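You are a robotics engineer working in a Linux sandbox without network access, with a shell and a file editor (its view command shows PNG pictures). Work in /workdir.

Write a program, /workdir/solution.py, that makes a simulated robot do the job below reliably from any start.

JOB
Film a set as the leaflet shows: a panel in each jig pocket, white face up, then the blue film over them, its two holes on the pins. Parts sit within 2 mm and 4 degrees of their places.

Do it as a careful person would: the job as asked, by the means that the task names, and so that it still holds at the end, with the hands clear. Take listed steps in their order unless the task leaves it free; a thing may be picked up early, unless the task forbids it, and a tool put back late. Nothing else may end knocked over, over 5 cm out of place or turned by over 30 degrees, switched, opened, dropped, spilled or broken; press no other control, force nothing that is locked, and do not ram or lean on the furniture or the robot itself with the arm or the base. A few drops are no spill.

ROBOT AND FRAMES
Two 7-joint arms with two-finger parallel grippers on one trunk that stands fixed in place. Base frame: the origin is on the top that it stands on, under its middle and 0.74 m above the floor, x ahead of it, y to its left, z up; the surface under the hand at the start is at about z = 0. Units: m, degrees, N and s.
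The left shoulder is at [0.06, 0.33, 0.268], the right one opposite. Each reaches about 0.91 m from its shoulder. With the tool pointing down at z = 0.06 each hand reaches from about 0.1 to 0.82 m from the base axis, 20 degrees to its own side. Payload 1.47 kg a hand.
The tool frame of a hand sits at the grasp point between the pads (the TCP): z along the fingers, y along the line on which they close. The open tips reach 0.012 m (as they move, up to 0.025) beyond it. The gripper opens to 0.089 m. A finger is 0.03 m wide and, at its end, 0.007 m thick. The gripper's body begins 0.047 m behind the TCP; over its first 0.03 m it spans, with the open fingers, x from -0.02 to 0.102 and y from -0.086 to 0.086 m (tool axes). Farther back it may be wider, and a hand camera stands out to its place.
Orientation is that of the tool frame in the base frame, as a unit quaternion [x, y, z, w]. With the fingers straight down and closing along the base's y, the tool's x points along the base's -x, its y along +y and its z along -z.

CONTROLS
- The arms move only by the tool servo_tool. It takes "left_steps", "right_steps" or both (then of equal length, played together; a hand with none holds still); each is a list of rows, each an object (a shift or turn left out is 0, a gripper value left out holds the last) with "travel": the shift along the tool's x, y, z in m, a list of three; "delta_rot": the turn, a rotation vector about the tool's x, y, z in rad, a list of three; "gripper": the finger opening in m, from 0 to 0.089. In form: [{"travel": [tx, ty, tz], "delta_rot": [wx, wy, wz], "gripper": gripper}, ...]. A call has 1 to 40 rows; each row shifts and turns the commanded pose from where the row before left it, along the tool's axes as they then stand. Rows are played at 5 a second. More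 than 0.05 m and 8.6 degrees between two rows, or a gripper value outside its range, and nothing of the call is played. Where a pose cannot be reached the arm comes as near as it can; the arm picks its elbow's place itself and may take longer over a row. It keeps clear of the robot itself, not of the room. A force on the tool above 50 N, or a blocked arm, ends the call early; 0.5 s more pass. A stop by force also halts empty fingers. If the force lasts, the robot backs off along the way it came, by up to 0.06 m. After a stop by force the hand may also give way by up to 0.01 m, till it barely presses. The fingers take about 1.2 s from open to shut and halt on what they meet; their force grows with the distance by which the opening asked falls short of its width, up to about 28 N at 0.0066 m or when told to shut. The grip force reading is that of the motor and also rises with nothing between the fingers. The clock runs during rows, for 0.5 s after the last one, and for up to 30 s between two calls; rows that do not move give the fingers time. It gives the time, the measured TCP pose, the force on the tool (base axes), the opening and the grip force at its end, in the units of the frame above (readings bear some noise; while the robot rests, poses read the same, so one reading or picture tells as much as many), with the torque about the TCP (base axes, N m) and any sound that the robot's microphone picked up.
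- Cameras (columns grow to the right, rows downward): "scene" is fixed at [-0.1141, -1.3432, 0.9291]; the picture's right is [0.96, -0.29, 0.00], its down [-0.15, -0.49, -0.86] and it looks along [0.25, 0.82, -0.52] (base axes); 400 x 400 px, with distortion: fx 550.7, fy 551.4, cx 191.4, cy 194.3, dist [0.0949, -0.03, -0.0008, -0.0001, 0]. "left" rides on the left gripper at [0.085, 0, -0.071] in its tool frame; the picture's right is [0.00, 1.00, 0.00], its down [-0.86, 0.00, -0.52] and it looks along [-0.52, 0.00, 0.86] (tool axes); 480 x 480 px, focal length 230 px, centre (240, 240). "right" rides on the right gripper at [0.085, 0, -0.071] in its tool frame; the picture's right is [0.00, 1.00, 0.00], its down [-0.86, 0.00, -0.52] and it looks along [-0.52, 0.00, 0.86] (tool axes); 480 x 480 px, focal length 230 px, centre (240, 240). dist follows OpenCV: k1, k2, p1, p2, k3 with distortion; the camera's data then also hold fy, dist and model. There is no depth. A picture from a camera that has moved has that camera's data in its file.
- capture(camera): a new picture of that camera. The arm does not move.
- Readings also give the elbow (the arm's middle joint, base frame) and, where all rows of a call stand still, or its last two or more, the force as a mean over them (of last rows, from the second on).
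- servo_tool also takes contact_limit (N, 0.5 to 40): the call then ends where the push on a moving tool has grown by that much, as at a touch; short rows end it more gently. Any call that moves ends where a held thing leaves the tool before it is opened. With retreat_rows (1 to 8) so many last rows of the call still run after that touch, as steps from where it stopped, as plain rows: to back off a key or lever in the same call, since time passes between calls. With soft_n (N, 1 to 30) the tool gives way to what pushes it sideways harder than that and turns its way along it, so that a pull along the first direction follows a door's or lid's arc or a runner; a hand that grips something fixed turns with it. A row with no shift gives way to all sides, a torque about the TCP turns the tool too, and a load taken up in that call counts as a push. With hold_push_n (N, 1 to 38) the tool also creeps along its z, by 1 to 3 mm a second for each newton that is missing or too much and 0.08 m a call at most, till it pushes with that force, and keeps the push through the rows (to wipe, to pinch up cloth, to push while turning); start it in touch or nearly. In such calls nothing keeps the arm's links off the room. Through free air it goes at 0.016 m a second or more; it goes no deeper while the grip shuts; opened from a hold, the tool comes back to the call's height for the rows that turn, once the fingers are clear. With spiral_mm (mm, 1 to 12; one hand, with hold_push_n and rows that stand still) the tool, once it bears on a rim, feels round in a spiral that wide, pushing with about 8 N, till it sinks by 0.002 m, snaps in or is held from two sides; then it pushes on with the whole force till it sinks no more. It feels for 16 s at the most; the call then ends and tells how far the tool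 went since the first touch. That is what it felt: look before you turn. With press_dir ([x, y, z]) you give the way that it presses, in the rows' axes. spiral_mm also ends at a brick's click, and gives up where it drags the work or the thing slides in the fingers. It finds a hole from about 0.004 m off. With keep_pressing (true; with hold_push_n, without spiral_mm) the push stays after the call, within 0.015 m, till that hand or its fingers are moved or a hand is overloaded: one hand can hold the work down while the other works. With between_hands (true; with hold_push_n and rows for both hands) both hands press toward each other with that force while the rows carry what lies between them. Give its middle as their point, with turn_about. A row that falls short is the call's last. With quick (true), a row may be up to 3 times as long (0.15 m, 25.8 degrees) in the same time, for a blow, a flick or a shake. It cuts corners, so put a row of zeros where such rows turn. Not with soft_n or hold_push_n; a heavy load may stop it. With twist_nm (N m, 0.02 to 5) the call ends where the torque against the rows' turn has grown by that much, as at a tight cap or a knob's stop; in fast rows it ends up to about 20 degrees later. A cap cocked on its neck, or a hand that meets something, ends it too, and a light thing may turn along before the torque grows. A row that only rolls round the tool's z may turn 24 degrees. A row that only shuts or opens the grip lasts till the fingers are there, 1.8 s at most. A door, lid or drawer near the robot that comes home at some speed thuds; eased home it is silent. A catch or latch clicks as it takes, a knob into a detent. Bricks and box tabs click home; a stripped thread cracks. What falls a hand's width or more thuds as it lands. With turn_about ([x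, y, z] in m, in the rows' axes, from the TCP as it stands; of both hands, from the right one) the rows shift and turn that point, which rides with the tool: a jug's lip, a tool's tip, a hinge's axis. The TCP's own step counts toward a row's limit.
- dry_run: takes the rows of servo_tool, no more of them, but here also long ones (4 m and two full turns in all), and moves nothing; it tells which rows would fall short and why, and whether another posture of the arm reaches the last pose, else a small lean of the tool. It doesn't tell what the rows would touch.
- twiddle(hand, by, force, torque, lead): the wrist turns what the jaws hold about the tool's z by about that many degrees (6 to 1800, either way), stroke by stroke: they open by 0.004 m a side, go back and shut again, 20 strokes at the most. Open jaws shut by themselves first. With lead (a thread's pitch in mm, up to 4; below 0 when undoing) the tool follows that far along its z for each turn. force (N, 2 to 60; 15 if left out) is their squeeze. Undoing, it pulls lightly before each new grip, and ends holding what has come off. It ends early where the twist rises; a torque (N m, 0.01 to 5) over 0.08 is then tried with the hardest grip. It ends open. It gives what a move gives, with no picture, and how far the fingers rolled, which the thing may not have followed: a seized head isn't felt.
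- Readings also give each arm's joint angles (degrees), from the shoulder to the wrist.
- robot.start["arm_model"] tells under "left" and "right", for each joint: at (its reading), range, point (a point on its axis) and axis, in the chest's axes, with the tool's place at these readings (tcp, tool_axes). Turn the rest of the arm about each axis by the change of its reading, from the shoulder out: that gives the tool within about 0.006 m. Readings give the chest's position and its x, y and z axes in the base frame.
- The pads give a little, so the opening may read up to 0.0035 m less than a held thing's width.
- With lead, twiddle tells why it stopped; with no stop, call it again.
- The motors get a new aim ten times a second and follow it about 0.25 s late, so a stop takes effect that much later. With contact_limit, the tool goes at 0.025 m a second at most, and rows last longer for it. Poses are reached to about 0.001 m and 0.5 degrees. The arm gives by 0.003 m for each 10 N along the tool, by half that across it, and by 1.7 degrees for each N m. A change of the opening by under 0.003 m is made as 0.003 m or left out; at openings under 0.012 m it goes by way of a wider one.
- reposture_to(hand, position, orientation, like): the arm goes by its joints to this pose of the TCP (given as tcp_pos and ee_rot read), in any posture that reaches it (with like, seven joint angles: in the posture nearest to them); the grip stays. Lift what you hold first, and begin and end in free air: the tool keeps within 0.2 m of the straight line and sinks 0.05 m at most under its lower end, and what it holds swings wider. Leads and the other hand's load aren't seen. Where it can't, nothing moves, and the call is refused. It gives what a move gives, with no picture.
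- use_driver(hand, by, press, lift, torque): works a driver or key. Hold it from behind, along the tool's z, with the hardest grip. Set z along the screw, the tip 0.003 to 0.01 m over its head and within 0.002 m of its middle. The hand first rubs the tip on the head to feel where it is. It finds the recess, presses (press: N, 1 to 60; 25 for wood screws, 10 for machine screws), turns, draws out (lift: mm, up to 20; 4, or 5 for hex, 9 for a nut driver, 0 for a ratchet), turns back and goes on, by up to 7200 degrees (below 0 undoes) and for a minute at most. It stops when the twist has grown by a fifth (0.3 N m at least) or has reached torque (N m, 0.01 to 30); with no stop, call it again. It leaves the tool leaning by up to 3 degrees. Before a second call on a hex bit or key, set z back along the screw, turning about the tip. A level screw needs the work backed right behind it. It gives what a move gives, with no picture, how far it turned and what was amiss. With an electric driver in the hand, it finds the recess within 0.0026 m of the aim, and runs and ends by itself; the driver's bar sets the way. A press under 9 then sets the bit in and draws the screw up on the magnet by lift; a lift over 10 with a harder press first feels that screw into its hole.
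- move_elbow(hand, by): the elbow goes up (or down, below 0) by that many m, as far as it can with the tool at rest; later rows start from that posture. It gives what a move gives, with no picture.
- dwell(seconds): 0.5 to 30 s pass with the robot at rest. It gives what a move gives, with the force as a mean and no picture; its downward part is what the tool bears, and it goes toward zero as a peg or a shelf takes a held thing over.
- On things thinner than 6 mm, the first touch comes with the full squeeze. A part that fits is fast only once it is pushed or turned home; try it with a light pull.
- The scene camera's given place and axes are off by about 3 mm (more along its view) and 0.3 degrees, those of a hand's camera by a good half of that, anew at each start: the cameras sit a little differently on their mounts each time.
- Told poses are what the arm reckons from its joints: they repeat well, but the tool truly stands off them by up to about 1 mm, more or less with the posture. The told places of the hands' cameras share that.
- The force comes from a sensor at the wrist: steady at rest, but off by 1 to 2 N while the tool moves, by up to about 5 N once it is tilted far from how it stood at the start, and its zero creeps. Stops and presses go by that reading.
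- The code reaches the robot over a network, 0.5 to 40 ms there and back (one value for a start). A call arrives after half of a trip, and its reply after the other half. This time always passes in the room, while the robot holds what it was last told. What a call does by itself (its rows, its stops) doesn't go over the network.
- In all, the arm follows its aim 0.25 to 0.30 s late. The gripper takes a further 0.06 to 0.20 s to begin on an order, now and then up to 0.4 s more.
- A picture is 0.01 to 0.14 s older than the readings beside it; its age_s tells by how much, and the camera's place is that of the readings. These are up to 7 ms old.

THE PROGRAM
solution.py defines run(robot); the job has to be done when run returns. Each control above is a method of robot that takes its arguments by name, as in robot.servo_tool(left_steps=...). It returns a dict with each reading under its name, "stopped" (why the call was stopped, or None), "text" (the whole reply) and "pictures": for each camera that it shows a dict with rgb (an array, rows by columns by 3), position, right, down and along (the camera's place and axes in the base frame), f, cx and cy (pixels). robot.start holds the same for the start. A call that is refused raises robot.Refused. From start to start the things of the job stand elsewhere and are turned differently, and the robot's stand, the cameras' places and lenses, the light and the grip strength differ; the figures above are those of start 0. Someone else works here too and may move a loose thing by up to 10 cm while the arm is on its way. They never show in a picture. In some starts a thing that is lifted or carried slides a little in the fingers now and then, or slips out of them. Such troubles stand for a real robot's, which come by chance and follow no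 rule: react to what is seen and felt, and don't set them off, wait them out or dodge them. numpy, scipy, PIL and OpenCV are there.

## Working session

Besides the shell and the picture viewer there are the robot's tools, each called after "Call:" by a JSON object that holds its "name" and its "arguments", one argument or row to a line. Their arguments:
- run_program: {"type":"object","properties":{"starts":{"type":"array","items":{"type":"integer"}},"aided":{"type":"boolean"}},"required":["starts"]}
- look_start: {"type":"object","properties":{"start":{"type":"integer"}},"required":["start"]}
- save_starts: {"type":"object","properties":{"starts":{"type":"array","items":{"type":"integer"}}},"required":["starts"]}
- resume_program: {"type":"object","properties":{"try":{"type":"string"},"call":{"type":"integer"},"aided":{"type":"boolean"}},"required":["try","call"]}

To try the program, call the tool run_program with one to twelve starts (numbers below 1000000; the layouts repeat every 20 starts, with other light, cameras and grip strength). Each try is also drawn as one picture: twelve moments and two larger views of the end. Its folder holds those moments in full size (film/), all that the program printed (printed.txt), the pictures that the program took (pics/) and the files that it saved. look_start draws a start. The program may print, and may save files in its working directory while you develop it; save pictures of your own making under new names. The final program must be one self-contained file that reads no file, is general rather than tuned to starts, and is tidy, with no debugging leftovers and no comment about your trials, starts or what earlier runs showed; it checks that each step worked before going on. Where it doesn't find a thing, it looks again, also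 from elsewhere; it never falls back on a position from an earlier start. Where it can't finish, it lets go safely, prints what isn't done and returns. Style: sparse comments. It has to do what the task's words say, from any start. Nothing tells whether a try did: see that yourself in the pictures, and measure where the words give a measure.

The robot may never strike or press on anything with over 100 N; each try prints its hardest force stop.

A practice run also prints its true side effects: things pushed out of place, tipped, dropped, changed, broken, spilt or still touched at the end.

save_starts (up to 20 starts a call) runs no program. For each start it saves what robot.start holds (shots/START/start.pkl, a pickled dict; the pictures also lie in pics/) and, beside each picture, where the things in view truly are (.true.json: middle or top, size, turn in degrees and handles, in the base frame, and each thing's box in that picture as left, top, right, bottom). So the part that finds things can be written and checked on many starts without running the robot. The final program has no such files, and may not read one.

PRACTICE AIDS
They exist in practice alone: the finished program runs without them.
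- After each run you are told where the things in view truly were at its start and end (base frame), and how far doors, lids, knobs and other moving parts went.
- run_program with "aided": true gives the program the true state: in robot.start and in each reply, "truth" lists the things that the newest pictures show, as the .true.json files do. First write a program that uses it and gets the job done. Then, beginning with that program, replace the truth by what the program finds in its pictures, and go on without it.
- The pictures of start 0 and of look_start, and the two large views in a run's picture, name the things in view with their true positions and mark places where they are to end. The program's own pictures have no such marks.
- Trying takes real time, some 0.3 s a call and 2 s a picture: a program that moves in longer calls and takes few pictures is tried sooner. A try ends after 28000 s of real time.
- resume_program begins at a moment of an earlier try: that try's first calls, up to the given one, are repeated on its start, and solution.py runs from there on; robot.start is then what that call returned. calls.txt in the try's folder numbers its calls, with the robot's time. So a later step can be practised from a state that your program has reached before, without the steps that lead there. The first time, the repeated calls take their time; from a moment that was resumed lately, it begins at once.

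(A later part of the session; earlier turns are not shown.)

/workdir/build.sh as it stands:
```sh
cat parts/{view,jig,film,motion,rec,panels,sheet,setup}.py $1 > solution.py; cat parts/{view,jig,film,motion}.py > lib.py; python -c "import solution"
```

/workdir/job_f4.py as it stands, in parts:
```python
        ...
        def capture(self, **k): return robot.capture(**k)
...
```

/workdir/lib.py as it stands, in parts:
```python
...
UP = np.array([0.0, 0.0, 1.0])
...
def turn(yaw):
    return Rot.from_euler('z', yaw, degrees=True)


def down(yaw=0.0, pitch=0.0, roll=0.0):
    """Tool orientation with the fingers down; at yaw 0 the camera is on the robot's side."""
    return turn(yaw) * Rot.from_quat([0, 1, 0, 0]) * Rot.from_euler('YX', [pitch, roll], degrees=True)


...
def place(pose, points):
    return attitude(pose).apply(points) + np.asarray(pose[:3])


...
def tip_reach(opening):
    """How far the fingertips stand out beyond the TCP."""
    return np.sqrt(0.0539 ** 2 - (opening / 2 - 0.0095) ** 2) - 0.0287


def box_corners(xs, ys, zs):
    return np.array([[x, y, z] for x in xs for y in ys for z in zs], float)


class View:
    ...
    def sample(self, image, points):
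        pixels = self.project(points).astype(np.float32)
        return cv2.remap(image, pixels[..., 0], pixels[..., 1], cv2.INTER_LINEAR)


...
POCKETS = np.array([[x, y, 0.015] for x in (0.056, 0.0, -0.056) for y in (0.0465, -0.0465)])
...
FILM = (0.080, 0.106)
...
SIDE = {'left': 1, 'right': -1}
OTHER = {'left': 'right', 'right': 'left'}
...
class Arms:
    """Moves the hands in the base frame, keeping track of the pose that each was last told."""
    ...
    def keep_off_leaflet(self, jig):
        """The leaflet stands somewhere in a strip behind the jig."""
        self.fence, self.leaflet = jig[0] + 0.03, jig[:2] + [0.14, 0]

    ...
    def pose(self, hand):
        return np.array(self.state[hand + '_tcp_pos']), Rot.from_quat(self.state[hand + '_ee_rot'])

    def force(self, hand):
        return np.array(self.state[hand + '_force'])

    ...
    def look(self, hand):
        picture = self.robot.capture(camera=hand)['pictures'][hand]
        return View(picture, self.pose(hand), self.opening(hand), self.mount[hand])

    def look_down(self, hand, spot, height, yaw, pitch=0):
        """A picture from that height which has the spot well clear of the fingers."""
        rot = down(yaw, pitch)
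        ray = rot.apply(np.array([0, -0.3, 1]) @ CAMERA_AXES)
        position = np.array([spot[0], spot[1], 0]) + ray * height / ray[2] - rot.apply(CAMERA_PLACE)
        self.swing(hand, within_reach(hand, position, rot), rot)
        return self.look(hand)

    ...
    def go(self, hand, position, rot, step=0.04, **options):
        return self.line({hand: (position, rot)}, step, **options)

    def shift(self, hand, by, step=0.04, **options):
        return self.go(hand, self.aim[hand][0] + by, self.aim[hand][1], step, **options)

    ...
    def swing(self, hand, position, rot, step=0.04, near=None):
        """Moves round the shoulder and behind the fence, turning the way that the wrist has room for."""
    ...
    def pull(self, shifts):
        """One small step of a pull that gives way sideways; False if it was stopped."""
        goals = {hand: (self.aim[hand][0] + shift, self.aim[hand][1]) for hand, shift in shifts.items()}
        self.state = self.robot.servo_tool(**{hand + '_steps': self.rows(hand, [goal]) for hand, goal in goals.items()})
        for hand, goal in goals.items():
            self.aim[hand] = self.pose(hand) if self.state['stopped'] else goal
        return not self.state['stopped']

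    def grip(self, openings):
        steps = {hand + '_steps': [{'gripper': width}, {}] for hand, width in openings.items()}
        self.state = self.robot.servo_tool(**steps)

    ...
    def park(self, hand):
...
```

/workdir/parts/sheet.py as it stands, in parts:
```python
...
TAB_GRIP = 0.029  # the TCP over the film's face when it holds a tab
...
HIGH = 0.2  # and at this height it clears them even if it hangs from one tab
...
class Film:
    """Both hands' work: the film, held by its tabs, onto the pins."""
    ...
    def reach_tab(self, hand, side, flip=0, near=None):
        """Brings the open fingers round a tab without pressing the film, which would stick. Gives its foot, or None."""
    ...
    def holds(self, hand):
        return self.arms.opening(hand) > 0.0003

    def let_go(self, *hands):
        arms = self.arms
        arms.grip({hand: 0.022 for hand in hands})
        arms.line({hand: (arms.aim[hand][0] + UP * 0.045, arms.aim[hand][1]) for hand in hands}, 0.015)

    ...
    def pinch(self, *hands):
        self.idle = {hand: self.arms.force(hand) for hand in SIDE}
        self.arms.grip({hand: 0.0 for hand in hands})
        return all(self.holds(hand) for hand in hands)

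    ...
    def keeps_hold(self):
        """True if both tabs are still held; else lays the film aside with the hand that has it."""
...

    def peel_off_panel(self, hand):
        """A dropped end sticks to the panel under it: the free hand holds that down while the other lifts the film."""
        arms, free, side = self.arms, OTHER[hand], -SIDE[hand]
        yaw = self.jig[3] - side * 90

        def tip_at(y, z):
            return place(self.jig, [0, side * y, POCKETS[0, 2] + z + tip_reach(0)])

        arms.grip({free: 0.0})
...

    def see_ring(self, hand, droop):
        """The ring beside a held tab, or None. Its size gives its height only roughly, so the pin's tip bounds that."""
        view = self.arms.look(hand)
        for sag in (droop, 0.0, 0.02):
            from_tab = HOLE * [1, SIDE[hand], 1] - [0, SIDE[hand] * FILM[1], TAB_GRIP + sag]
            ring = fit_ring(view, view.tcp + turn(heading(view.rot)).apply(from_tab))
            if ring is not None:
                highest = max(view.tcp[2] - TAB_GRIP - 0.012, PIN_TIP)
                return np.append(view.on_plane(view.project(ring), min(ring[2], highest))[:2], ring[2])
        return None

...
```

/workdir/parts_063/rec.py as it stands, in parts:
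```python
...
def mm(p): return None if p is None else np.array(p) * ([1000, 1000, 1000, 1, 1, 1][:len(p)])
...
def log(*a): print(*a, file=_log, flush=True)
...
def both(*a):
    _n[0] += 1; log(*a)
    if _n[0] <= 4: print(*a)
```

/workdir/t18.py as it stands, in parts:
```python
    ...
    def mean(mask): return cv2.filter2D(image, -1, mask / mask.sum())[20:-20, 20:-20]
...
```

```bash
cd /workdir && grep -av "\[view\]" runs/060_start68/log.txt | grep -a -B14 -A25 "film edge" | cut -c1-170; cat runs/060_start68/printed.txt | tail -3 | cut -c1-200
```

```text
  end left [ 300.61 -115.59   15.1    -0.52] [ 300.32 -115.8    14.09   -0.52] True
  end right [ 300.19 -326.74   18.3    -0.29] [ 299.32 -326.52   20.32   -0.29] False
  end right [ 300.32 -326.87   16.55   -0.18] [ 301.13 -326.77   14.47   -0.18] True
    peel [(78, [-0.0, 5.0, -0.0]), (80, [0.0, -5.0, -0.0])]
    peel [(92, [-0.0, 5.0, -0.0]), (94, [-0.0, -5.0, -0.0])]
    peel [(105, [-0.0, 7.0, -0.0]), (108, [0.0, -6.0, -0.0])]
  lift [ 301. -221.   80.   -0.] [(0.0011, array([-0.9,  4.4, -0.4])), (0.0007, array([ 0.9, -4.4,  0.2]))]
  lift [ 300. -221.   80.   -0.] [(0.0011, array([-0.8,  4.8, -0.2])), (0.0007, array([ 0.7, -4.8,  0.1]))]
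  lay 0 left 60.0 (array([ 5.4,  0.2, 45. ]), 0) [-0.3 -6.8  0.1]  
  lay 0 right 60.0 (array([ 4.9, -0.2, 43.4]), 0) [0.7 6.9 0. ]  
  [short] left [ 296.   -117.27   75.  ] 1.2 0.5 stopped in row 1 (right hand): the held thing left the tool; the commanded pose is now the [18.7, 27.0, 45.9, 118.3, -26.
  [short] right [ 295.53 -323.62   75.25] 0.7 0.3 stopped in row 1 (right hand): the held thing left the tool; the commanded pose is now the [22.1, -35.2, -27.1, 173.6, -
  [short] left [ 296.   -117.27   75.  ] 0.7 0.5 stopped in row 1 (right hand): the held thing left the tool; the commanded pose is now the [18.8, 27.0, 45.9, 118.2, -26.
  [short] right [ 295.53 -323.62   75.25] 0.8 0.2 stopped in row 1 (right hand): the held thing left the tool; the commanded pose is now the [22.1, -35.2, -27.2, 173.6, -
  film edge 0.107 held at [ 295.  -117.7   75.4]
  laid 0.0007 [0.  0.1 0. ] [ 1.6  -5.27 32.9 ]
  check {1: array([2.08]), -1: array([0.65])}
  [short] right [ 295.53 -323.62   75.25] 0.7 0.3 stopped in row 1 (right hand): the held thing left the tool; the commanded pose is now the [22.1, -35.2, -27.1, 173.6, -23.6, 40.8, -162.0]
  [short] left [ 296.   -117.27   75.  ] 0.7 0.5 stopped in row 1 (right hand): the held thing left the tool; the commanded pose is now the [18.8, 27.0, 45.9, 118.2, -26.9, 45.8, -99.1]
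Done: six panels are seated and the film lies on both pins.
```

```bash
cd /workdir && python - <<'EOF'
p='parts/sheet.py'
s=open(p).read()
a=s.index("    def peel_off_panel"); b=s.index("    def see_ring")
new='''    def tip_over(self, hand, y, z):
        """The pose of shut fingers whose tips are over the middle panel on that hand's side."""
        side = SIDE[hand]
        return place(self.jig, [0, side * y, POCKETS[0, 2] + z + tip_reach(0)]), down(self.jig[3] - side * 90)

    def dropped_edge(self, hand):
        """How far from the jig's middle the end lies that this hand has lost."""
        arms = self.arms
        arms.grip({hand: 0.0})
        arms.go(hand, self.tip_over(hand, 0.17, 0.08)[0], arms.aim[hand][1])
        arms.swing(hand, *self.tip_over(hand, 0.14, 0.05))
        view = arms.look(hand)
        ys = np.arange(0.115, -0.01, -0.001)
        lines = box_corners((-0.036, -0.028, 0.03, 0.038), SIDE[hand] * ys, [POCKETS[0, 2]])
        lines = place(self.jig, lines).reshape(4, -1, 3)
        edge = ys[(view.sample(view.blue, lines).mean(axis=0) > 0.4).argmax()]
        both('  film edge', edge, 'held at', mm(arms.pose(OTHER[hand])[0]))
        return edge

    def bare_panel(self, hand, edge):
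        """Takes a dropped end again and slides it inwards, level, until the panel under it shows."""
        arms, side, other = self.arms, SIDE[hand], OTHER[hand]
        arms.go(hand, *self.tip_over(hand, 0.17, 0.1))
        self.pose = np.append(place(self.jig, [0, side * (edge - FILM[1]), POCKETS[0, 2]]), self.jig[3])
        if self.reach_tab(hand, side, near=-150) is not None and self.pinch(hand):
            inward, start, slid = turn(self.jig[3]).apply([0, -side, 0]), arms.pose(hand)[0], 0
            arms.shift(hand, -UP * 0.002)
            for _ in range(40):
                before, slid = slid, (arms.pose(hand)[0] - start) @ inward
                log('  slide', round(slid * 1000, 1), arms.force(hand), arms.force(other))
                if edge - slid < 0.07 or np.linalg.norm(arms.force(hand) - self.idle[hand]) > 25:
                    break
                arms.pull({hand: inward * 0.002, other: inward * (slid - before)})
        self.let_go(hand)

    def peel_off_panel(self, hand):
        """A dropped end sticks to the panel under it: the free hand holds that down while the other lifts the film."""
        arms, free = self.arms, OTHER[hand]
        edge = self.dropped_edge(free)
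        if edge > 0.076:
            self.bare_panel(free, edge)
            edge = self.dropped_edge(free)
        y = max(edge + 0.0165, 0.075)
        for out, z, step in ((0.015, 0.04, 0.04), (0.015, 0.004, 0.01), (0, 0.003, 0.005), (0, -0.007, 0.003)):
            arms.go(free, *self.tip_over(free, y + out, z), step)
        log('  press', mm(arms.pose(free)[0] - self.tip_over(free, y, 0)[0]), arms.force(free))
        top = place(self.jig, [0, SIDE[hand] * 0.06, HIGH + TAB_GRIP])
        arms.go(hand, top, arms.aim[hand][1], 0.005, contact_limit=25)
        log('  peeled', mm(arms.pose(hand)[0]), arms.force(hand), arms.force(free))
        arms.go(free, *self.tip_over(free, y, 0.01), 0.005)
        arms.go(free, *self.tip_over(free, 0.17, 0.08))

'''
s=s[:a]+new+s[b:]
open(p,'w').write(s)
EOF
sed -n 240,256p runs/063_start71/calls.txt | tr '\n' ';'; grep -av "\[view\]" runs/063_start71/log.txt | grep -a -E "lift|lay" | head -14 | cut -c1-150; grep -a -n "see_ring" runs/063_start71/log.txt | head -3; python -c "
import pickle; print(pickle.load(open('runs/063_start71/state.pkl','rb')))"
```

```text
240 339.6 s servo_tool;241 340.3 s servo_tool;242 341.9 s servo_tool;243 343.9 s servo_tool;244 347.2 s servo_tool;245 349.1 s servo_tool;246 349.9 s servo_tool;247 350.7 s servo_tool;248 351.4 s servo_tool;249 351.5 s capture;250 351.5 s capture;251 352.3 s servo_tool;252 353.1 s servo_tool;253 353.1 s capture;254 353.2 s capture;255 354.1 s servo_tool;256 354.8 s servo_tool;  lift [ 360. -231.   80.  -12.] [(0.0009, array([ 0.5,  0.2, -0.1])), (0.0009, array([-0.1,  0.1,  0.1]))]
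  lift [ 360. -231.  200.  -12.] [(0.0009, array([ 0.7,  0.4, -0.4])), (0.0009, array([-0.4, -0.3, -0.3]))]
  lift [351.  30. 200.   0.] [(0.0009, array([-0.1,  0.4, -0.4])), (0.0012, array([ 0.6, -0.3, -0.1]))]
  lift [351.  30.  80.   0.] [(0.0009, array([ 0. ,  0.3, -0.1])), (0.0012, array([ 0.7, -0.3, -0.2]))]
  lay 0 left 60.0 (array([ 4.4,  0.1, 47.9]), 0) [-0.3 -2.3 -0.5]   
  lay 0 right 60.0 (array([ 6.1, -0.1, 43.6]), 0) [0.  2.3 0.2]   
  lay 1 left 46.0 (array([-0.6,  0.3, 33.3]), 0) [-1.3 -1.9  0.1]   
  lay 1 right 46.0 (array([-0.3,  0. , 29.9]), 0) [0.8 2.2 0.1]   
  lay 2 left 42.3 (array([-0.8, -0. , 31.5]), 0) [-2.1 -0.8  0. ]   
  lay 2 right 43.0 (array([-1.1, -0.3, 29.8]), 0) [2.  1.1 0. ]   
  lay 3 left 39.3 (array([-0.6, -0.1, 30.1]), 0) [-1.1 -0.8 -0.1]   
  lay 3 right 40.0 (array([-0.1, -0.3, 28.2]), 0) [1.6 0.9 0.7]   
  lay 4 left 36.3 (array([-0.4,  0.6, 32.5]), 0) [-1.5 -1.2  0.2]   
  lay 4 right 37.0 (array([-0.4,  0.4, 27.6]), 0) [1.2 1.  0.1]   
150:  [view] v044_left_see_ring t=351
152:  [view] v045_right_see_ring t=351
154:  [view] v046_left_see_ring t=353
({'left': array([ 0.00187396, -0.00195684, -0.00470827]), 'right': array([-0.00151457,  0.00303154, -0.00062888])}, array([0.35064535, 0.0301394 , 0.        , 0.14277852]), {'right': array([ 0.29376948, -0.0679926 , -0.00031225]), 'left': array([ 2.94652904e-01,  1.28370163e-01, -6.09605379e-05])})
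```

```bash
cd /workdir && cat > job_k6.py <<'EOF'


def truth(robot, label):
    seen = {}
    for hand in ('left', 'right', 'scene'):
        r = robot.capture(camera=hand)
        cv2.imwrite(f'p_{label}_{hand}.png', r['pictures'][hand]['rgb'][:, :, ::-1])
        t = r.get('truth')
        t = t['things'] if isinstance(t, dict) and 'things' in t else t
        for x in t:
            if 'leaf' not in x['name']:
                c = np.array(x['centre']) * 1000
                seen[x['name'][:1], *np.round(c / 20)] = (x['name'][:1], *c.round().astype(int).tolist())
    print(label, sorted(seen.values()))


def run(robot):
    arms = Arms(robot)
    arms.mount = {'left': np.array([0.00187396, -0.00195684, -0.00470827]), 'right': np.array([-0.00151457, 0.00303154, -0.00062888])}
    jig = np.array([0.35064535, 0.0301394, 0., 0.14277852])
    arms.keep_off_leaflet(jig)
    film = Film(arms, jig)
    film.idle = {hand: arms.force(hand) for hand in SIDE}
    arms.grip({DROP: 0.008})
    arms.grip({DROP: 0.0})
    print('holds', [film.holds(hand) for hand in SIDE], mm(arms.pose(DROP)[0]))
    truth(robot, 'dropped')
    if film.keeps_hold():
        return
    for hand in SIDE:
        arms.park(hand)
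    arms.look_down('left', jig, 0.21, 90, 10)
    truth(robot, 'end')
EOF
echo "DROP = 'left'" > drop.py; cat job_k6.py drop.py > j.py; bash build.sh j.py
```

```text
(no output)
```

Call:
{"name": "resume_program", "arguments": {
  "try": "063_start71",
  "call": 245,
  "aided": true
}}

```text
start 71: the program ran to its end; ended at 457 s after 76 calls; force stops 0; side effects: none; picture: runs/075_start71/film.png
truly, at the start (base frame, m): framed light panel middle [0.419, 0.351, 0.014], turned -90.0 degrees; framed light panel middle [0.415, 0.253, 0.014], turned -94.0 degrees; framed light panel middle [0.349, 0.352, 0.014], turned -92.0 degrees; framed light panel middle [0.35, 0.246, 0.014], turned -91.0 degrees; framed light panel middle [0.277, 0.343, 0.014], turned -84.0 degrees; framed light panel middle [0.282, 0.247, 0.014], turned -90.0 degrees; blue tabbed film middle [0.56, -0.441, 0.013], turned -44.0 degrees; filming leaflet middle [0.573, 0.04, 0.133], turned -91.0 degrees
truly, at the end (base frame, m): framed light panel middle [0.295, -0.016, 0.014], turned -90.0 degrees; framed light panel middle [0.407, 0.077, 0.014], turned -90.0 degrees; framed light panel middle [0.35, -0.016, 0.014], turned -90.0 degrees; framed light panel middle [0.406, -0.017, 0.014], turned -90.0 degrees; framed light panel middle [0.295, 0.076, 0.014], turned -90.0 degrees; framed light panel middle [0.351, 0.076, 0.014], turned -90.0 degrees; blue tabbed film middle [0.354, -0.228, 0.019], turned -102.0 degrees; filming leaflet middle [0.573, 0.04, 0.133], turned -91.0 degrees
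holds [False, True] [350.4 132.5 108.8]
dropped [('b', 350, 20, 60), ('f', 295, -16, 14), ('f', 295, 76, 14), ('f', 350, -16, 14), ('f', 350, 76, 14), ('f', 406, -16, 14), ('f', 407, 77, 14)]
  film edge 0.08499999999999998 held at [350.6 -73.2 109. ]
  film edge 0.06699999999999996 held at [350.6 -85.1 108.6]
  [short] left [350.44 113.64  32.36] 6.6 0.5  [-60.8, -18.2, 102.0, 149.1, 35.7, 32.2, 100.4]
end [('b', 354, -228, 19), ('f', 295, -16, 14), ('f', 295, 76, 14), ('f', 350, -16, 14), ('f', 351, 76, 14), ('f', 406, -17, 14), ('f', 407, 77, 14)]
```

Call:
{"name": "resume_program", "arguments": {
  "try": "063_start71",
  "call": 248,
  "aided": true
}}

```text
start 71: the program ran to its end; ended at 354 s after 5 calls; force stops 0; side effects: fs film is still touched; picture: runs/076_start71/film.png
truly, at the start (base frame, m): framed light panel middle [0.419, 0.351, 0.014], turned -90.0 degrees; framed light panel middle [0.415, 0.253, 0.014], turned -94.0 degrees; framed light panel middle [0.349, 0.352, 0.014], turned -92.0 degrees; framed light panel middle [0.35, 0.246, 0.014], turned -91.0 degrees; framed light panel middle [0.277, 0.343, 0.014], turned -84.0 degrees; framed light panel middle [0.282, 0.247, 0.014], turned -90.0 degrees; blue tabbed film middle [0.56, -0.441, 0.013], turned -44.0 degrees; filming leaflet middle [0.573, 0.04, 0.133], turned -91.0 degrees
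truly, at the end (base frame, m): framed light panel middle [0.295, -0.016, 0.014], turned -90.0 degrees; framed light panel middle [0.407, 0.077, 0.014], turned -90.0 degrees; framed light panel middle [0.295, 0.076, 0.014], turned -90.0 degrees; framed light panel middle [0.35, 0.076, 0.014], turned -90.0 degrees; blue tabbed film middle [0.35, 0.03, 0.054], turned -90.0 degrees; filming leaflet middle [0.573, 0.04, 0.133], turned -91.0 degrees
holds [True, True] [350.6 135.1  89.7]
dropped [('b', 350, 30, 54), ('f', 295, -16, 14), ('f', 295, 76, 14), ('f', 350, -16, 14), ('f', 350, 76, 14), ('f', 406, -16, 14), ('f', 407, 77, 14)]
```

Call:
{"name": "resume_program", "arguments": {
  "try": "063_start71",
  "call": 252,
  "aided": true
}}

```text
start 71: the program ran to its end; ended at 470 s after 85 calls; force stops 0; side effects: none; picture: runs/077_start71/film.png
truly, at the start (base frame, m): framed light panel middle [0.419, 0.351, 0.014], turned -90.0 degrees; framed light panel middle [0.415, 0.253, 0.014], turned -94.0 degrees; framed light panel middle [0.349, 0.352, 0.014], turned -92.0 degrees; framed light panel middle [0.35, 0.246, 0.014], turned -91.0 degrees; framed light panel middle [0.277, 0.343, 0.014], turned -84.0 degrees; framed light panel middle [0.282, 0.247, 0.014], turned -90.0 degrees; blue tabbed film middle [0.56, -0.441, 0.013], turned -44.0 degrees; filming leaflet middle [0.573, 0.04, 0.133], turned -91.0 degrees
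truly, at the end (base frame, m): framed light panel middle [0.295, -0.016, 0.014], turned -90.0 degrees; framed light panel middle [0.407, 0.077, 0.014], turned -90.0 degrees; framed light panel middle [0.35, -0.017, 0.014], turned -90.0 degrees; framed light panel middle [0.406, -0.016, 0.014], turned -90.0 degrees; framed light panel middle [0.294, 0.076, 0.014], turned -90.0 degrees; framed light panel middle [0.35, 0.076, 0.014], turned -90.0 degrees; blue tabbed film middle [0.351, -0.232, 0.019], turned -102.0 degrees; filming leaflet middle [0.573, 0.04, 0.133], turned -91.0 degrees
holds [False, True] [346.6 135.3  74.6]
dropped [('b', 345, 31, 41), ('f', 294, 76, 14), ('f', 295, -16, 14), ('f', 350, -16, 14), ('f', 350, 76, 14), ('f', 406, -16, 14), ('f', 407, 77, 14)]
  film edge 0.103 held at [344.8 -75.5  75.1]
  [short] left [343.9  130.49  40.2 ] 4.4 0.6  [17.9, -1.0, 17.3, 154.3, 1.1, 26.2, -146.0]
  film edge 0.06399999999999996 held at [ 344.8 -106.    74.9]
  [short] left [350.44 110.64  32.36] 6.6 0.4  [-66.9, -12.6, 107.4, 149.3, 25.5, 29.6, 108.4]
end [('b', 351, -232, 19), ('f', 294, 76, 14), ('f', 295, -16, 14), ('f', 350, -17, 14), ('f', 350, 76, 14), ('f', 406, -16, 14), ('f', 407, 77, 14)]
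```

```bash
cd /workdir; for r in 075 077; do grep -av "\[view\]" runs/${r}_start71/log.txt | cut -c1-130; echo; done; sed -n 256,290p runs/063_start71/calls.txt | tr '\n' ';'; ls runs | tail -2
```

```text
  film edge 0.08499999999999998 held at [350.6 -73.2 109. ]
  end left [349.31 115.33  19.63   0.41] [350.91 115.63  15.14   0.41] False
  end left [353.72 115.51  13.04   0.39] [351.37 115.6   13.7    0.39] True
  slide -0.2 [ 0.  -2.1  2. ] [-0.5  0.1 -0.2]
  slide 0.6 [0.4 1.7 3.1] [-0.1  0.  -0.2]
  slide 1.6 [0.6 4.2 4. ] [ 0.1  0.  -0.3]
  slide 2.0 [0.6 8.5 5.5] [ 0.4 -0.2  0. ]
  slide 2.3 [-1.1 10.4  6.7] [ 0.5 -0.3 -0.5]
  slide 2.6 [ 0.7 14.6  7. ] [ 0.4 -0.4  0.1]
  slide 11.5 [0.7 0.7 2.4] [-0.8 -0.6 -0.2]
  slide 11.8 [0.3 4.5 4. ] [-0.1  0.2  0. ]
  slide 12.0 [0.5 7.3 4.8] [-0.1  0.3  0. ]
  slide 12.6 [ 0.8 12.   6.6] [-0.1  0.1 -0.4]
  slide 12.7 [-0.2 14.5  8.1] [-0.2  0.  -0.5]
  slide 19.6 [0.8 5.3 4.7] [-0.6 -0.1 -0.1]
  film edge 0.06699999999999996 held at [350.6 -85.1 108.6]
  [short] left [350.44 113.64  32.36] 6.6 0.5  [-60.8, -18.2, 102.0, 149.1, 35.7, 32.2, 100.4]
  press [ 0.46 -0.64 -0.46] [-7.6  4.8 24.1]
  peeled [350.9 -28.6 227.9] [-0.5 -0.1 -0.5] [-7.6  4.5 24.1]
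    peel [(74, [1.0, 5.0, -1.0])]
    peel [(64, [2.0, 5.0, -1.0])]
    peel [(54, [2.0, 6.0, -1.0])]
    peel [(44, [0.0, 4.0, 0.0])]
  laid 0.0009 [ 0.1  4.3 -0.1] [ 2.83 12.4  33.6 ]

  film edge 0.103 held at [344.8 -75.5  75.1]
  end left [348.53 131.32  11.93  -1.86] [343.91 130.57  13.21  -1.86] False
  end left [348.28 130.15  13.7   -0.56] [343.9  130.58  13.21  -0.56] True
  [short] left [343.9  130.49  40.2 ] 4.4 0.6  [17.9, -1.0, 17.3, 154.3, 1.1, 26.2, -146.0]
  slide 0.0 [-0.7  0.   8.7] [-0.2 -0.2 -0.1]
  slide 0.1 [-0.4  3.1  9.8] [ 0.  -0.5 -0.1]
  slide 1.3 [-0.7  5.7 10. ] [ 0.4 -0.4 -0.1]
  slide 3.1 [-0.3  5.7  9.7] [ 0.3  0.  -0.1]
  slide 3.5 [-0.2  9.7 11. ] [ 0.3 -0.1 -0.3]
  slide 3.8 [-0.8 14.3 12.7] [ 1.4  0.  -0.2]
  slide 4.1 [ 1.  18.7 13.3] [ 1.5 -0.1 -0.2]
  slide 12.2 [-1.4  5.6 11.7] [ 0.  -0.3 -0.1]
  slide 12.6 [-0.8  8.  11.7] [-0.2 -0.4 -0.3]
  slide 12.6 [-0.6 11.6 12.8] [-0.3 -0.3  0. ]
  slide 12.9 [-0.2 17.  14.3] [-0.2 -0.4 -0.1]
  slide 20.4 [-0.7  4.7  9.4] [-0.2 -0.1  0. ]
  slide 20.8 [-0.7  6.8  8.9] [ 0.4 -0.2 -0.5]
  slide 20.9 [-0.5 10.6 10.2] [ 0.8 -0.6  0. ]
  slide 21.2 [ 0.3 15.7 11.7] [ 0.3  0.1 -0.1]
  slide 28.4 [0.3 4.1 7.7] [-0.4 -0.8  0.9]
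  slide 29.3 [-0.3  6.2  9.2] [-0.8  0.   0.2]
  slide 29.6 [ 0.  10.6 10.6] [0.  0.  0.1]
  slide 30.1 [ 0.2 13.6 11.1] [ 0.4  0.5 -0.4]
  slide 30.4 [ 0.4 16.7 12.3] [0.4 0.3 0. ]
  slide 37.4 [-0.7  6.7  9.4] [-0.2 -0.9  1.1]
  film edge 0.06399999999999996 held at [ 344.8 -106.    74.9]
  [short] left [350.44 110.64  32.36] 6.6 0.4  [-66.9, -12.6, 107.4, 149.3, 25.5, 29.6, 108.4]
  press [ 1.26 -1.24 -0.66] [-8.   5.3 25.5]
  peeled [349.7 -28.6 229.5] [-0.7 -0.2 -0.4] [-7.6  4.2 25.3]
    peel [(56, [1.0, 7.0, -1.0])]
    peel [(52, [0.0, 5.0, -0.0])]
  laid 0.0009 [-0.3  3.6 -0.2] [ 1.63  9.1  34.  ]

256 354.8 s servo_tool;257 354.9 s capture;258 354.9 s capture;259 355.7 s servo_tool;260 356.5 s servo_tool;261 357.2 s servo_tool;262 357.3 s capture;263 357.3 s capture;264 358.1 s servo_tool;265 358.9 s servo_tool;266 359.7 s servo_tool;267 359.7 s capture;268 359.8 s capture;269 360.6 s servo_tool;270 361.3 s servo_tool;271 362.1 s servo_tool;272 362.1 s capture;273 362.2 s capture;274 363.0 s servo_tool;275 363.0 s capture;276 363.1 s capture;277 363.9 s servo_tool;278 363.9 s capture;279 363.9 s capture;280 364.8 s servo_tool;281 365.5 s servo_tool;282 365.6 s capture;283 365.6 s capture;284 366.4 s servo_tool;285 367.2 s servo_tool;286 367.2 s capture;287 367.3 s capture;288 368.1 s servo_tool;289 368.1 s capture;290 368.2 s capture;076_start71
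077_start71
```

```bash
cd /workdir && sed -i 's/arms.grip({DROP: 0.008})/arms.grip({DROP: 0.014})/' job_k6.py && echo "DROP = 'right'" > drop.py; cat job_k6.py drop.py > j.py; bash build.sh j.py
```

```text
(no output)
```

Call:
{"name": "resume_program", "arguments": {
  "try": "063_start71",
  "call": 245,
  "aided": true
}}

```text
start 71: the program ran to its end; ended at 459 s after 75 calls; force stops 0; side effects: none; picture: runs/078_start71/film.png
truly, at the start (base frame, m): framed light panel middle [0.419, 0.351, 0.014], turned -90.0 degrees; framed light panel middle [0.415, 0.253, 0.014], turned -94.0 degrees; framed light panel middle [0.349, 0.352, 0.014], turned -92.0 degrees; framed light panel middle [0.35, 0.246, 0.014], turned -91.0 degrees; framed light panel middle [0.277, 0.343, 0.014], turned -84.0 degrees; framed light panel middle [0.282, 0.247, 0.014], turned -90.0 degrees; blue tabbed film middle [0.56, -0.441, 0.013], turned -44.0 degrees; filming leaflet middle [0.573, 0.04, 0.133], turned -91.0 degrees
truly, at the end (base frame, m): framed light panel middle [0.294, -0.016, 0.014], turned -90.0 degrees; framed light panel middle [0.407, 0.077, 0.014], turned -90.0 degrees; framed light panel middle [0.406, -0.016, 0.014], turned -90.0 degrees; framed light panel middle [0.295, 0.076, 0.014], turned -90.0 degrees; framed light panel middle [0.35, 0.077, 0.014], turned -90.0 degrees; blue tabbed film middle [0.321, -0.207, 0.021], turned -90.0 degrees; filming leaflet middle [0.573, 0.04, 0.133], turned -91.0 degrees
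holds [True, False] [350.1 -72.6 109. ]
dropped [('b', 352, 39, 60), ('f', 294, -16, 14), ('f', 295, 76, 14), ('f', 350, -16, 14), ('f', 350, 76, 14), ('f', 406, -16, 14), ('f', 407, 77, 14)]
  film edge 0.08699999999999998 held at [350.7 132.7 109. ]
  film edge 0.06899999999999996 held at [350.8 149.5 108.4]
  [short] right [350.86 -55.36  32.36] 6.4 0.4  [-13.6, 15.3, 54.7, 142.3, -24.7, 31.5, 151.5]
end [('b', 321, -207, 21), ('f', 294, -16, 14), ('f', 295, 76, 14), ('f', 350, 77, 14), ('f', 406, -16, 14), ('f', 407, 77, 14)]
```

Call:
{"name": "resume_program", "arguments": {
  "try": "063_start71",
  "call": 248,
  "aided": true
}}

```text
start 71: the program ran to its end; ended at 465 s after 79 calls; force stops 0; side effects: none; picture: runs/079_start71/film.png
truly, at the start (base frame, m): framed light panel middle [0.419, 0.351, 0.014], turned -90.0 degrees; framed light panel middle [0.415, 0.253, 0.014], turned -94.0 degrees; framed light panel middle [0.349, 0.352, 0.014], turned -92.0 degrees; framed light panel middle [0.35, 0.246, 0.014], turned -91.0 degrees; framed light panel middle [0.277, 0.343, 0.014], turned -84.0 degrees; framed light panel middle [0.282, 0.247, 0.014], turned -90.0 degrees; blue tabbed film middle [0.56, -0.441, 0.013], turned -44.0 degrees; filming leaflet middle [0.573, 0.04, 0.133], turned -91.0 degrees
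truly, at the end (base frame, m): framed light panel middle [0.294, -0.016, 0.014], turned -90.0 degrees; framed light panel middle [0.407, 0.077, 0.014], turned -90.0 degrees; framed light panel middle [0.351, -0.016, 0.014], turned -90.0 degrees; framed light panel middle [0.406, -0.016, 0.014], turned -90.0 degrees; framed light panel middle [0.295, 0.076, 0.014], turned -90.0 degrees; framed light panel middle [0.35, 0.076, 0.014], turned -90.0 degrees; blue tabbed film middle [0.32, -0.216, 0.019], turned -90.0 degrees; filming leaflet middle [0.573, 0.04, 0.133], turned -91.0 degrees
holds [True, False] [350.8 -75.7  88.7]
dropped [('b', 352, 36, 50), ('f', 294, -16, 14), ('f', 295, 76, 14), ('f', 350, -16, 14), ('f', 350, 76, 14), ('f', 406, -16, 14), ('f', 407, 77, 14)]
  film edge 0.09699999999999999 held at [350.4 135.8  89.7]
  film edge 0.07199999999999997 held at [350.2 162.   89.2]
  [short] right [350.87 -58.36  32.36] 6.6 0.1  [-13.0, 14.0, 53.7, 143.2, -22.7, 30.2, 149.5]
end [('b', 320, -216, 19), ('f', 294, -16, 14), ('f', 295, 76, 14), ('f', 350, 76, 14), ('f', 351, -16, 14), ('f', 406, -16, 14), ('f', 407, 77, 14)]
```

Call:
{"name": "resume_program", "arguments": {
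  "try": "063_start71",
  "call": 256,
  "aided": true
}}

```text
start 71: the program ran to its end; ended at 463 s after 70 calls; force stops 0; side effects: none; picture: runs/080_start71/film.png
truly, at the start (base frame, m): framed light panel middle [0.419, 0.351, 0.014], turned -90.0 degrees; framed light panel middle [0.415, 0.253, 0.014], turned -94.0 degrees; framed light panel middle [0.349, 0.352, 0.014], turned -92.0 degrees; framed light panel middle [0.35, 0.246, 0.014], turned -91.0 degrees; framed light panel middle [0.277, 0.343, 0.014], turned -84.0 degrees; framed light panel middle [0.282, 0.247, 0.014], turned -90.0 degrees; blue tabbed film middle [0.56, -0.441, 0.013], turned -44.0 degrees; filming leaflet middle [0.573, 0.04, 0.133], turned -91.0 degrees
truly, at the end (base frame, m): framed light panel middle [0.295, -0.016, 0.014], turned -90.0 degrees; framed light panel middle [0.407, 0.077, 0.014], turned -90.0 degrees; framed light panel middle [0.406, -0.016, 0.014], turned -90.0 degrees; framed light panel middle [0.293, 0.076, 0.014], turned -90.0 degrees; framed light panel middle [0.35, 0.076, 0.014], turned -90.0 degrees; blue tabbed film middle [0.322, -0.207, 0.02], turned -90.0 degrees; filming leaflet middle [0.573, 0.04, 0.133], turned -91.0 degrees
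holds [True, False] [345.  -75.7  72.3]
dropped [('b', 350, 28, 38), ('f', 294, 76, 14), ('f', 350, 76, 14), ('f', 406, -16, 14), ('f', 407, 77, 14)]
  film edge 0.107 held at [347.3 135.1  71.2]
  film edge 0.102 held at [347.2 136.4  71.6]
end [('b', 322, -207, 20), ('f', 293, 76, 14), ('f', 295, -16, 14), ('f', 350, 76, 14), ('f', 406, -16, 14), ('f', 407, 77, 14)]
```

Call:
{"name": "resume_program", "arguments": {
  "try": "063_start71",
  "call": 266,
  "aided": true
}}

```text
start 71: the program ran to its end; ended at 363 s after 5 calls; force stops 0; side effects: fs film is still touched; picture: runs/081_start71/film.png
truly, at the start (base frame, m): framed light panel middle [0.419, 0.351, 0.014], turned -90.0 degrees; framed light panel middle [0.415, 0.253, 0.014], turned -94.0 degrees; framed light panel middle [0.349, 0.352, 0.014], turned -92.0 degrees; framed light panel middle [0.35, 0.246, 0.014], turned -91.0 degrees; framed light panel middle [0.277, 0.343, 0.014], turned -84.0 degrees; framed light panel middle [0.282, 0.247, 0.014], turned -90.0 degrees; blue tabbed film middle [0.56, -0.441, 0.013], turned -44.0 degrees; filming leaflet middle [0.573, 0.04, 0.133], turned -91.0 degrees
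truly, at the end (base frame, m): framed light panel middle [0.407, 0.077, 0.014], turned -90.0 degrees; framed light panel middle [0.35, 0.076, 0.014], turned -90.0 degrees; blue tabbed film middle [0.35, 0.03, 0.038], turned -89.0 degrees; filming leaflet middle [0.573, 0.04, 0.133], turned -91.0 degrees
holds [True, True] [346.1 -75.   66. ]
dropped [('b', 350, 30, 38), ('f', 294, 76, 14), ('f', 350, 76, 14), ('f', 406, -16, 14), ('f', 407, 77, 14)]
```

```bash
cd /workdir && for r in 078 080; do grep -av "\[view\]" runs/${r}_start71/log.txt | cut -c1-130; echo; done; python - <<'EOF'
import cv2, glob, numpy as np
ims=[]
for r in ('078','080'):
    fs=sorted(glob.glob(f'runs/{r}_start71/pics/*_right.png'))
    print(fs)
    ims.append(np.hstack([cv2.resize(cv2.imread(f),(380,380)) for f in (fs[:5]+[fs[-1]]*5)[:5]]))
cv2.imwrite('v/a.png',np.vstack(ims))
EOF
```

```text
  film edge 0.08699999999999998 held at [350.7 132.7 109. ]
  end right [350.86 -56.95  19.12   0.02] [352.23 -57.34  15.42   0.02] False
  end right [357.91 -57.01  11.24   0.03] [352.21 -57.09  15.48   0.03] True
  slide 0.2 [-2.1  1.7  4.7] [ 1.1 -2.1 -2.7]
  slide 1.8 [-0.8  0.6  4.5] [ 1.2 -1.2 -2. ]
  slide 3.2 [-1.6 -0.6  5.1] [ 1.1 -0.4 -1.1]
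  slide 5.4 [-0.8 -0.8  5.2] [ 1.6 -0.4 -1. ]
  slide 6.9 [-1.1 -1.7  6. ] [ 1.4 -0.1 -0.8]
  slide 9.0 [-0.8 -1.4  5.9] [ 1.4 -0.1 -1. ]
  slide 11.1 [-1.5 -1.3  5.7] [ 1.1 -0.1 -1.1]
  slide 12.4 [-1.2 -1.3  4. ] [ 1.1 -0.1 -0.6]
  slide 14.0 [-1.2 -2.   5.4] [ 1.   0.2 -0.3]
  slide 16.6 [-1.  -2.2  5.7] [ 1.5  0.3 -0.1]
  slide 17.6 [-1.5 -3.9  6.7] [ 1.3  0.  -0.3]
  film edge 0.06899999999999996 held at [350.8 149.5 108.4]
  [short] right [350.86 -55.36  32.36] 6.4 0.4  [-13.6, 15.3, 54.7, 142.3, -24.7, 31.5, 151.5]
  press [-0.26  0.56 -0.66] [-6.8 -6.  20.3]
  peeled [350.5  90.4 230.1] [ 0.5  0.4 -0.4] [-6.9 -6.2 20. ]
  laid 0.0009 [0.6 0.5 0. ] [-0.18 -3.74 32.9 ]

  film edge 0.107 held at [347.3 135.1  71.2]
  end right [349.04 -75.21  18.36   0.92] [348.58 -74.36  14.38   0.92] False
  end right [349.84 -74.99  16.57   1.11] [349.87 -74.29   9.94   1.11] True
  slide 0.1 [-3.1 -1.8 10.1] [ 0.3 -2.5 -0.9]
  slide 0.2 [-3.1 -4.7 11. ] [ 0.  -2.5 -0.7]
  slide 0.3 [-2.  -8.7 12.3] [-0.3 -2.5 -0.7]
  slide 0.4 [ -2.7 -11.4  13.2] [-0.5 -2.5 -0.6]
  slide 1.0 [ -3.4 -16.8  15.4] [-1.  -2.5 -0.4]
  slide 1.3 [ -3.7 -19.9  16.8] [-1.1 -4.  -0.9]
  slide 1.4 [ -2.8 -24.2  18.8] [-2.  -5.5 -1.1]
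  film edge 0.102 held at [347.2 136.4  71.6]
  press [-0.14  0.16 -7.66] [-0.3 -0.2  0. ]
  peeled [352.3  89.9 229.6] [ 0.6  0.3 -0.5] [-0.4 -0.1  0.1]
  laid 0.0009 [ 0.5  0.2 -0.1] [ 1.32 -3.84 33.6 ]

['runs/078_start71/pics/287_right.png', 'runs/078_start71/pics/294_right.png', 'runs/078_start71/pics/300_right.png', 'runs/078_start71/pics/302_right.png', 'runs/078_start71/pics/324_right.png', 'runs/078_start71/pics/361_right.png']
['runs/080_start71/pics/300_right.png', 'runs/080_start71/pics/307_right.png', 'runs/080_start71/pics/313_right.png', 'runs/080_start71/pics/315_right.png', 'runs/080_start71/pics/333_right.png', 'runs/080_start71/pics/369_right.png']
```

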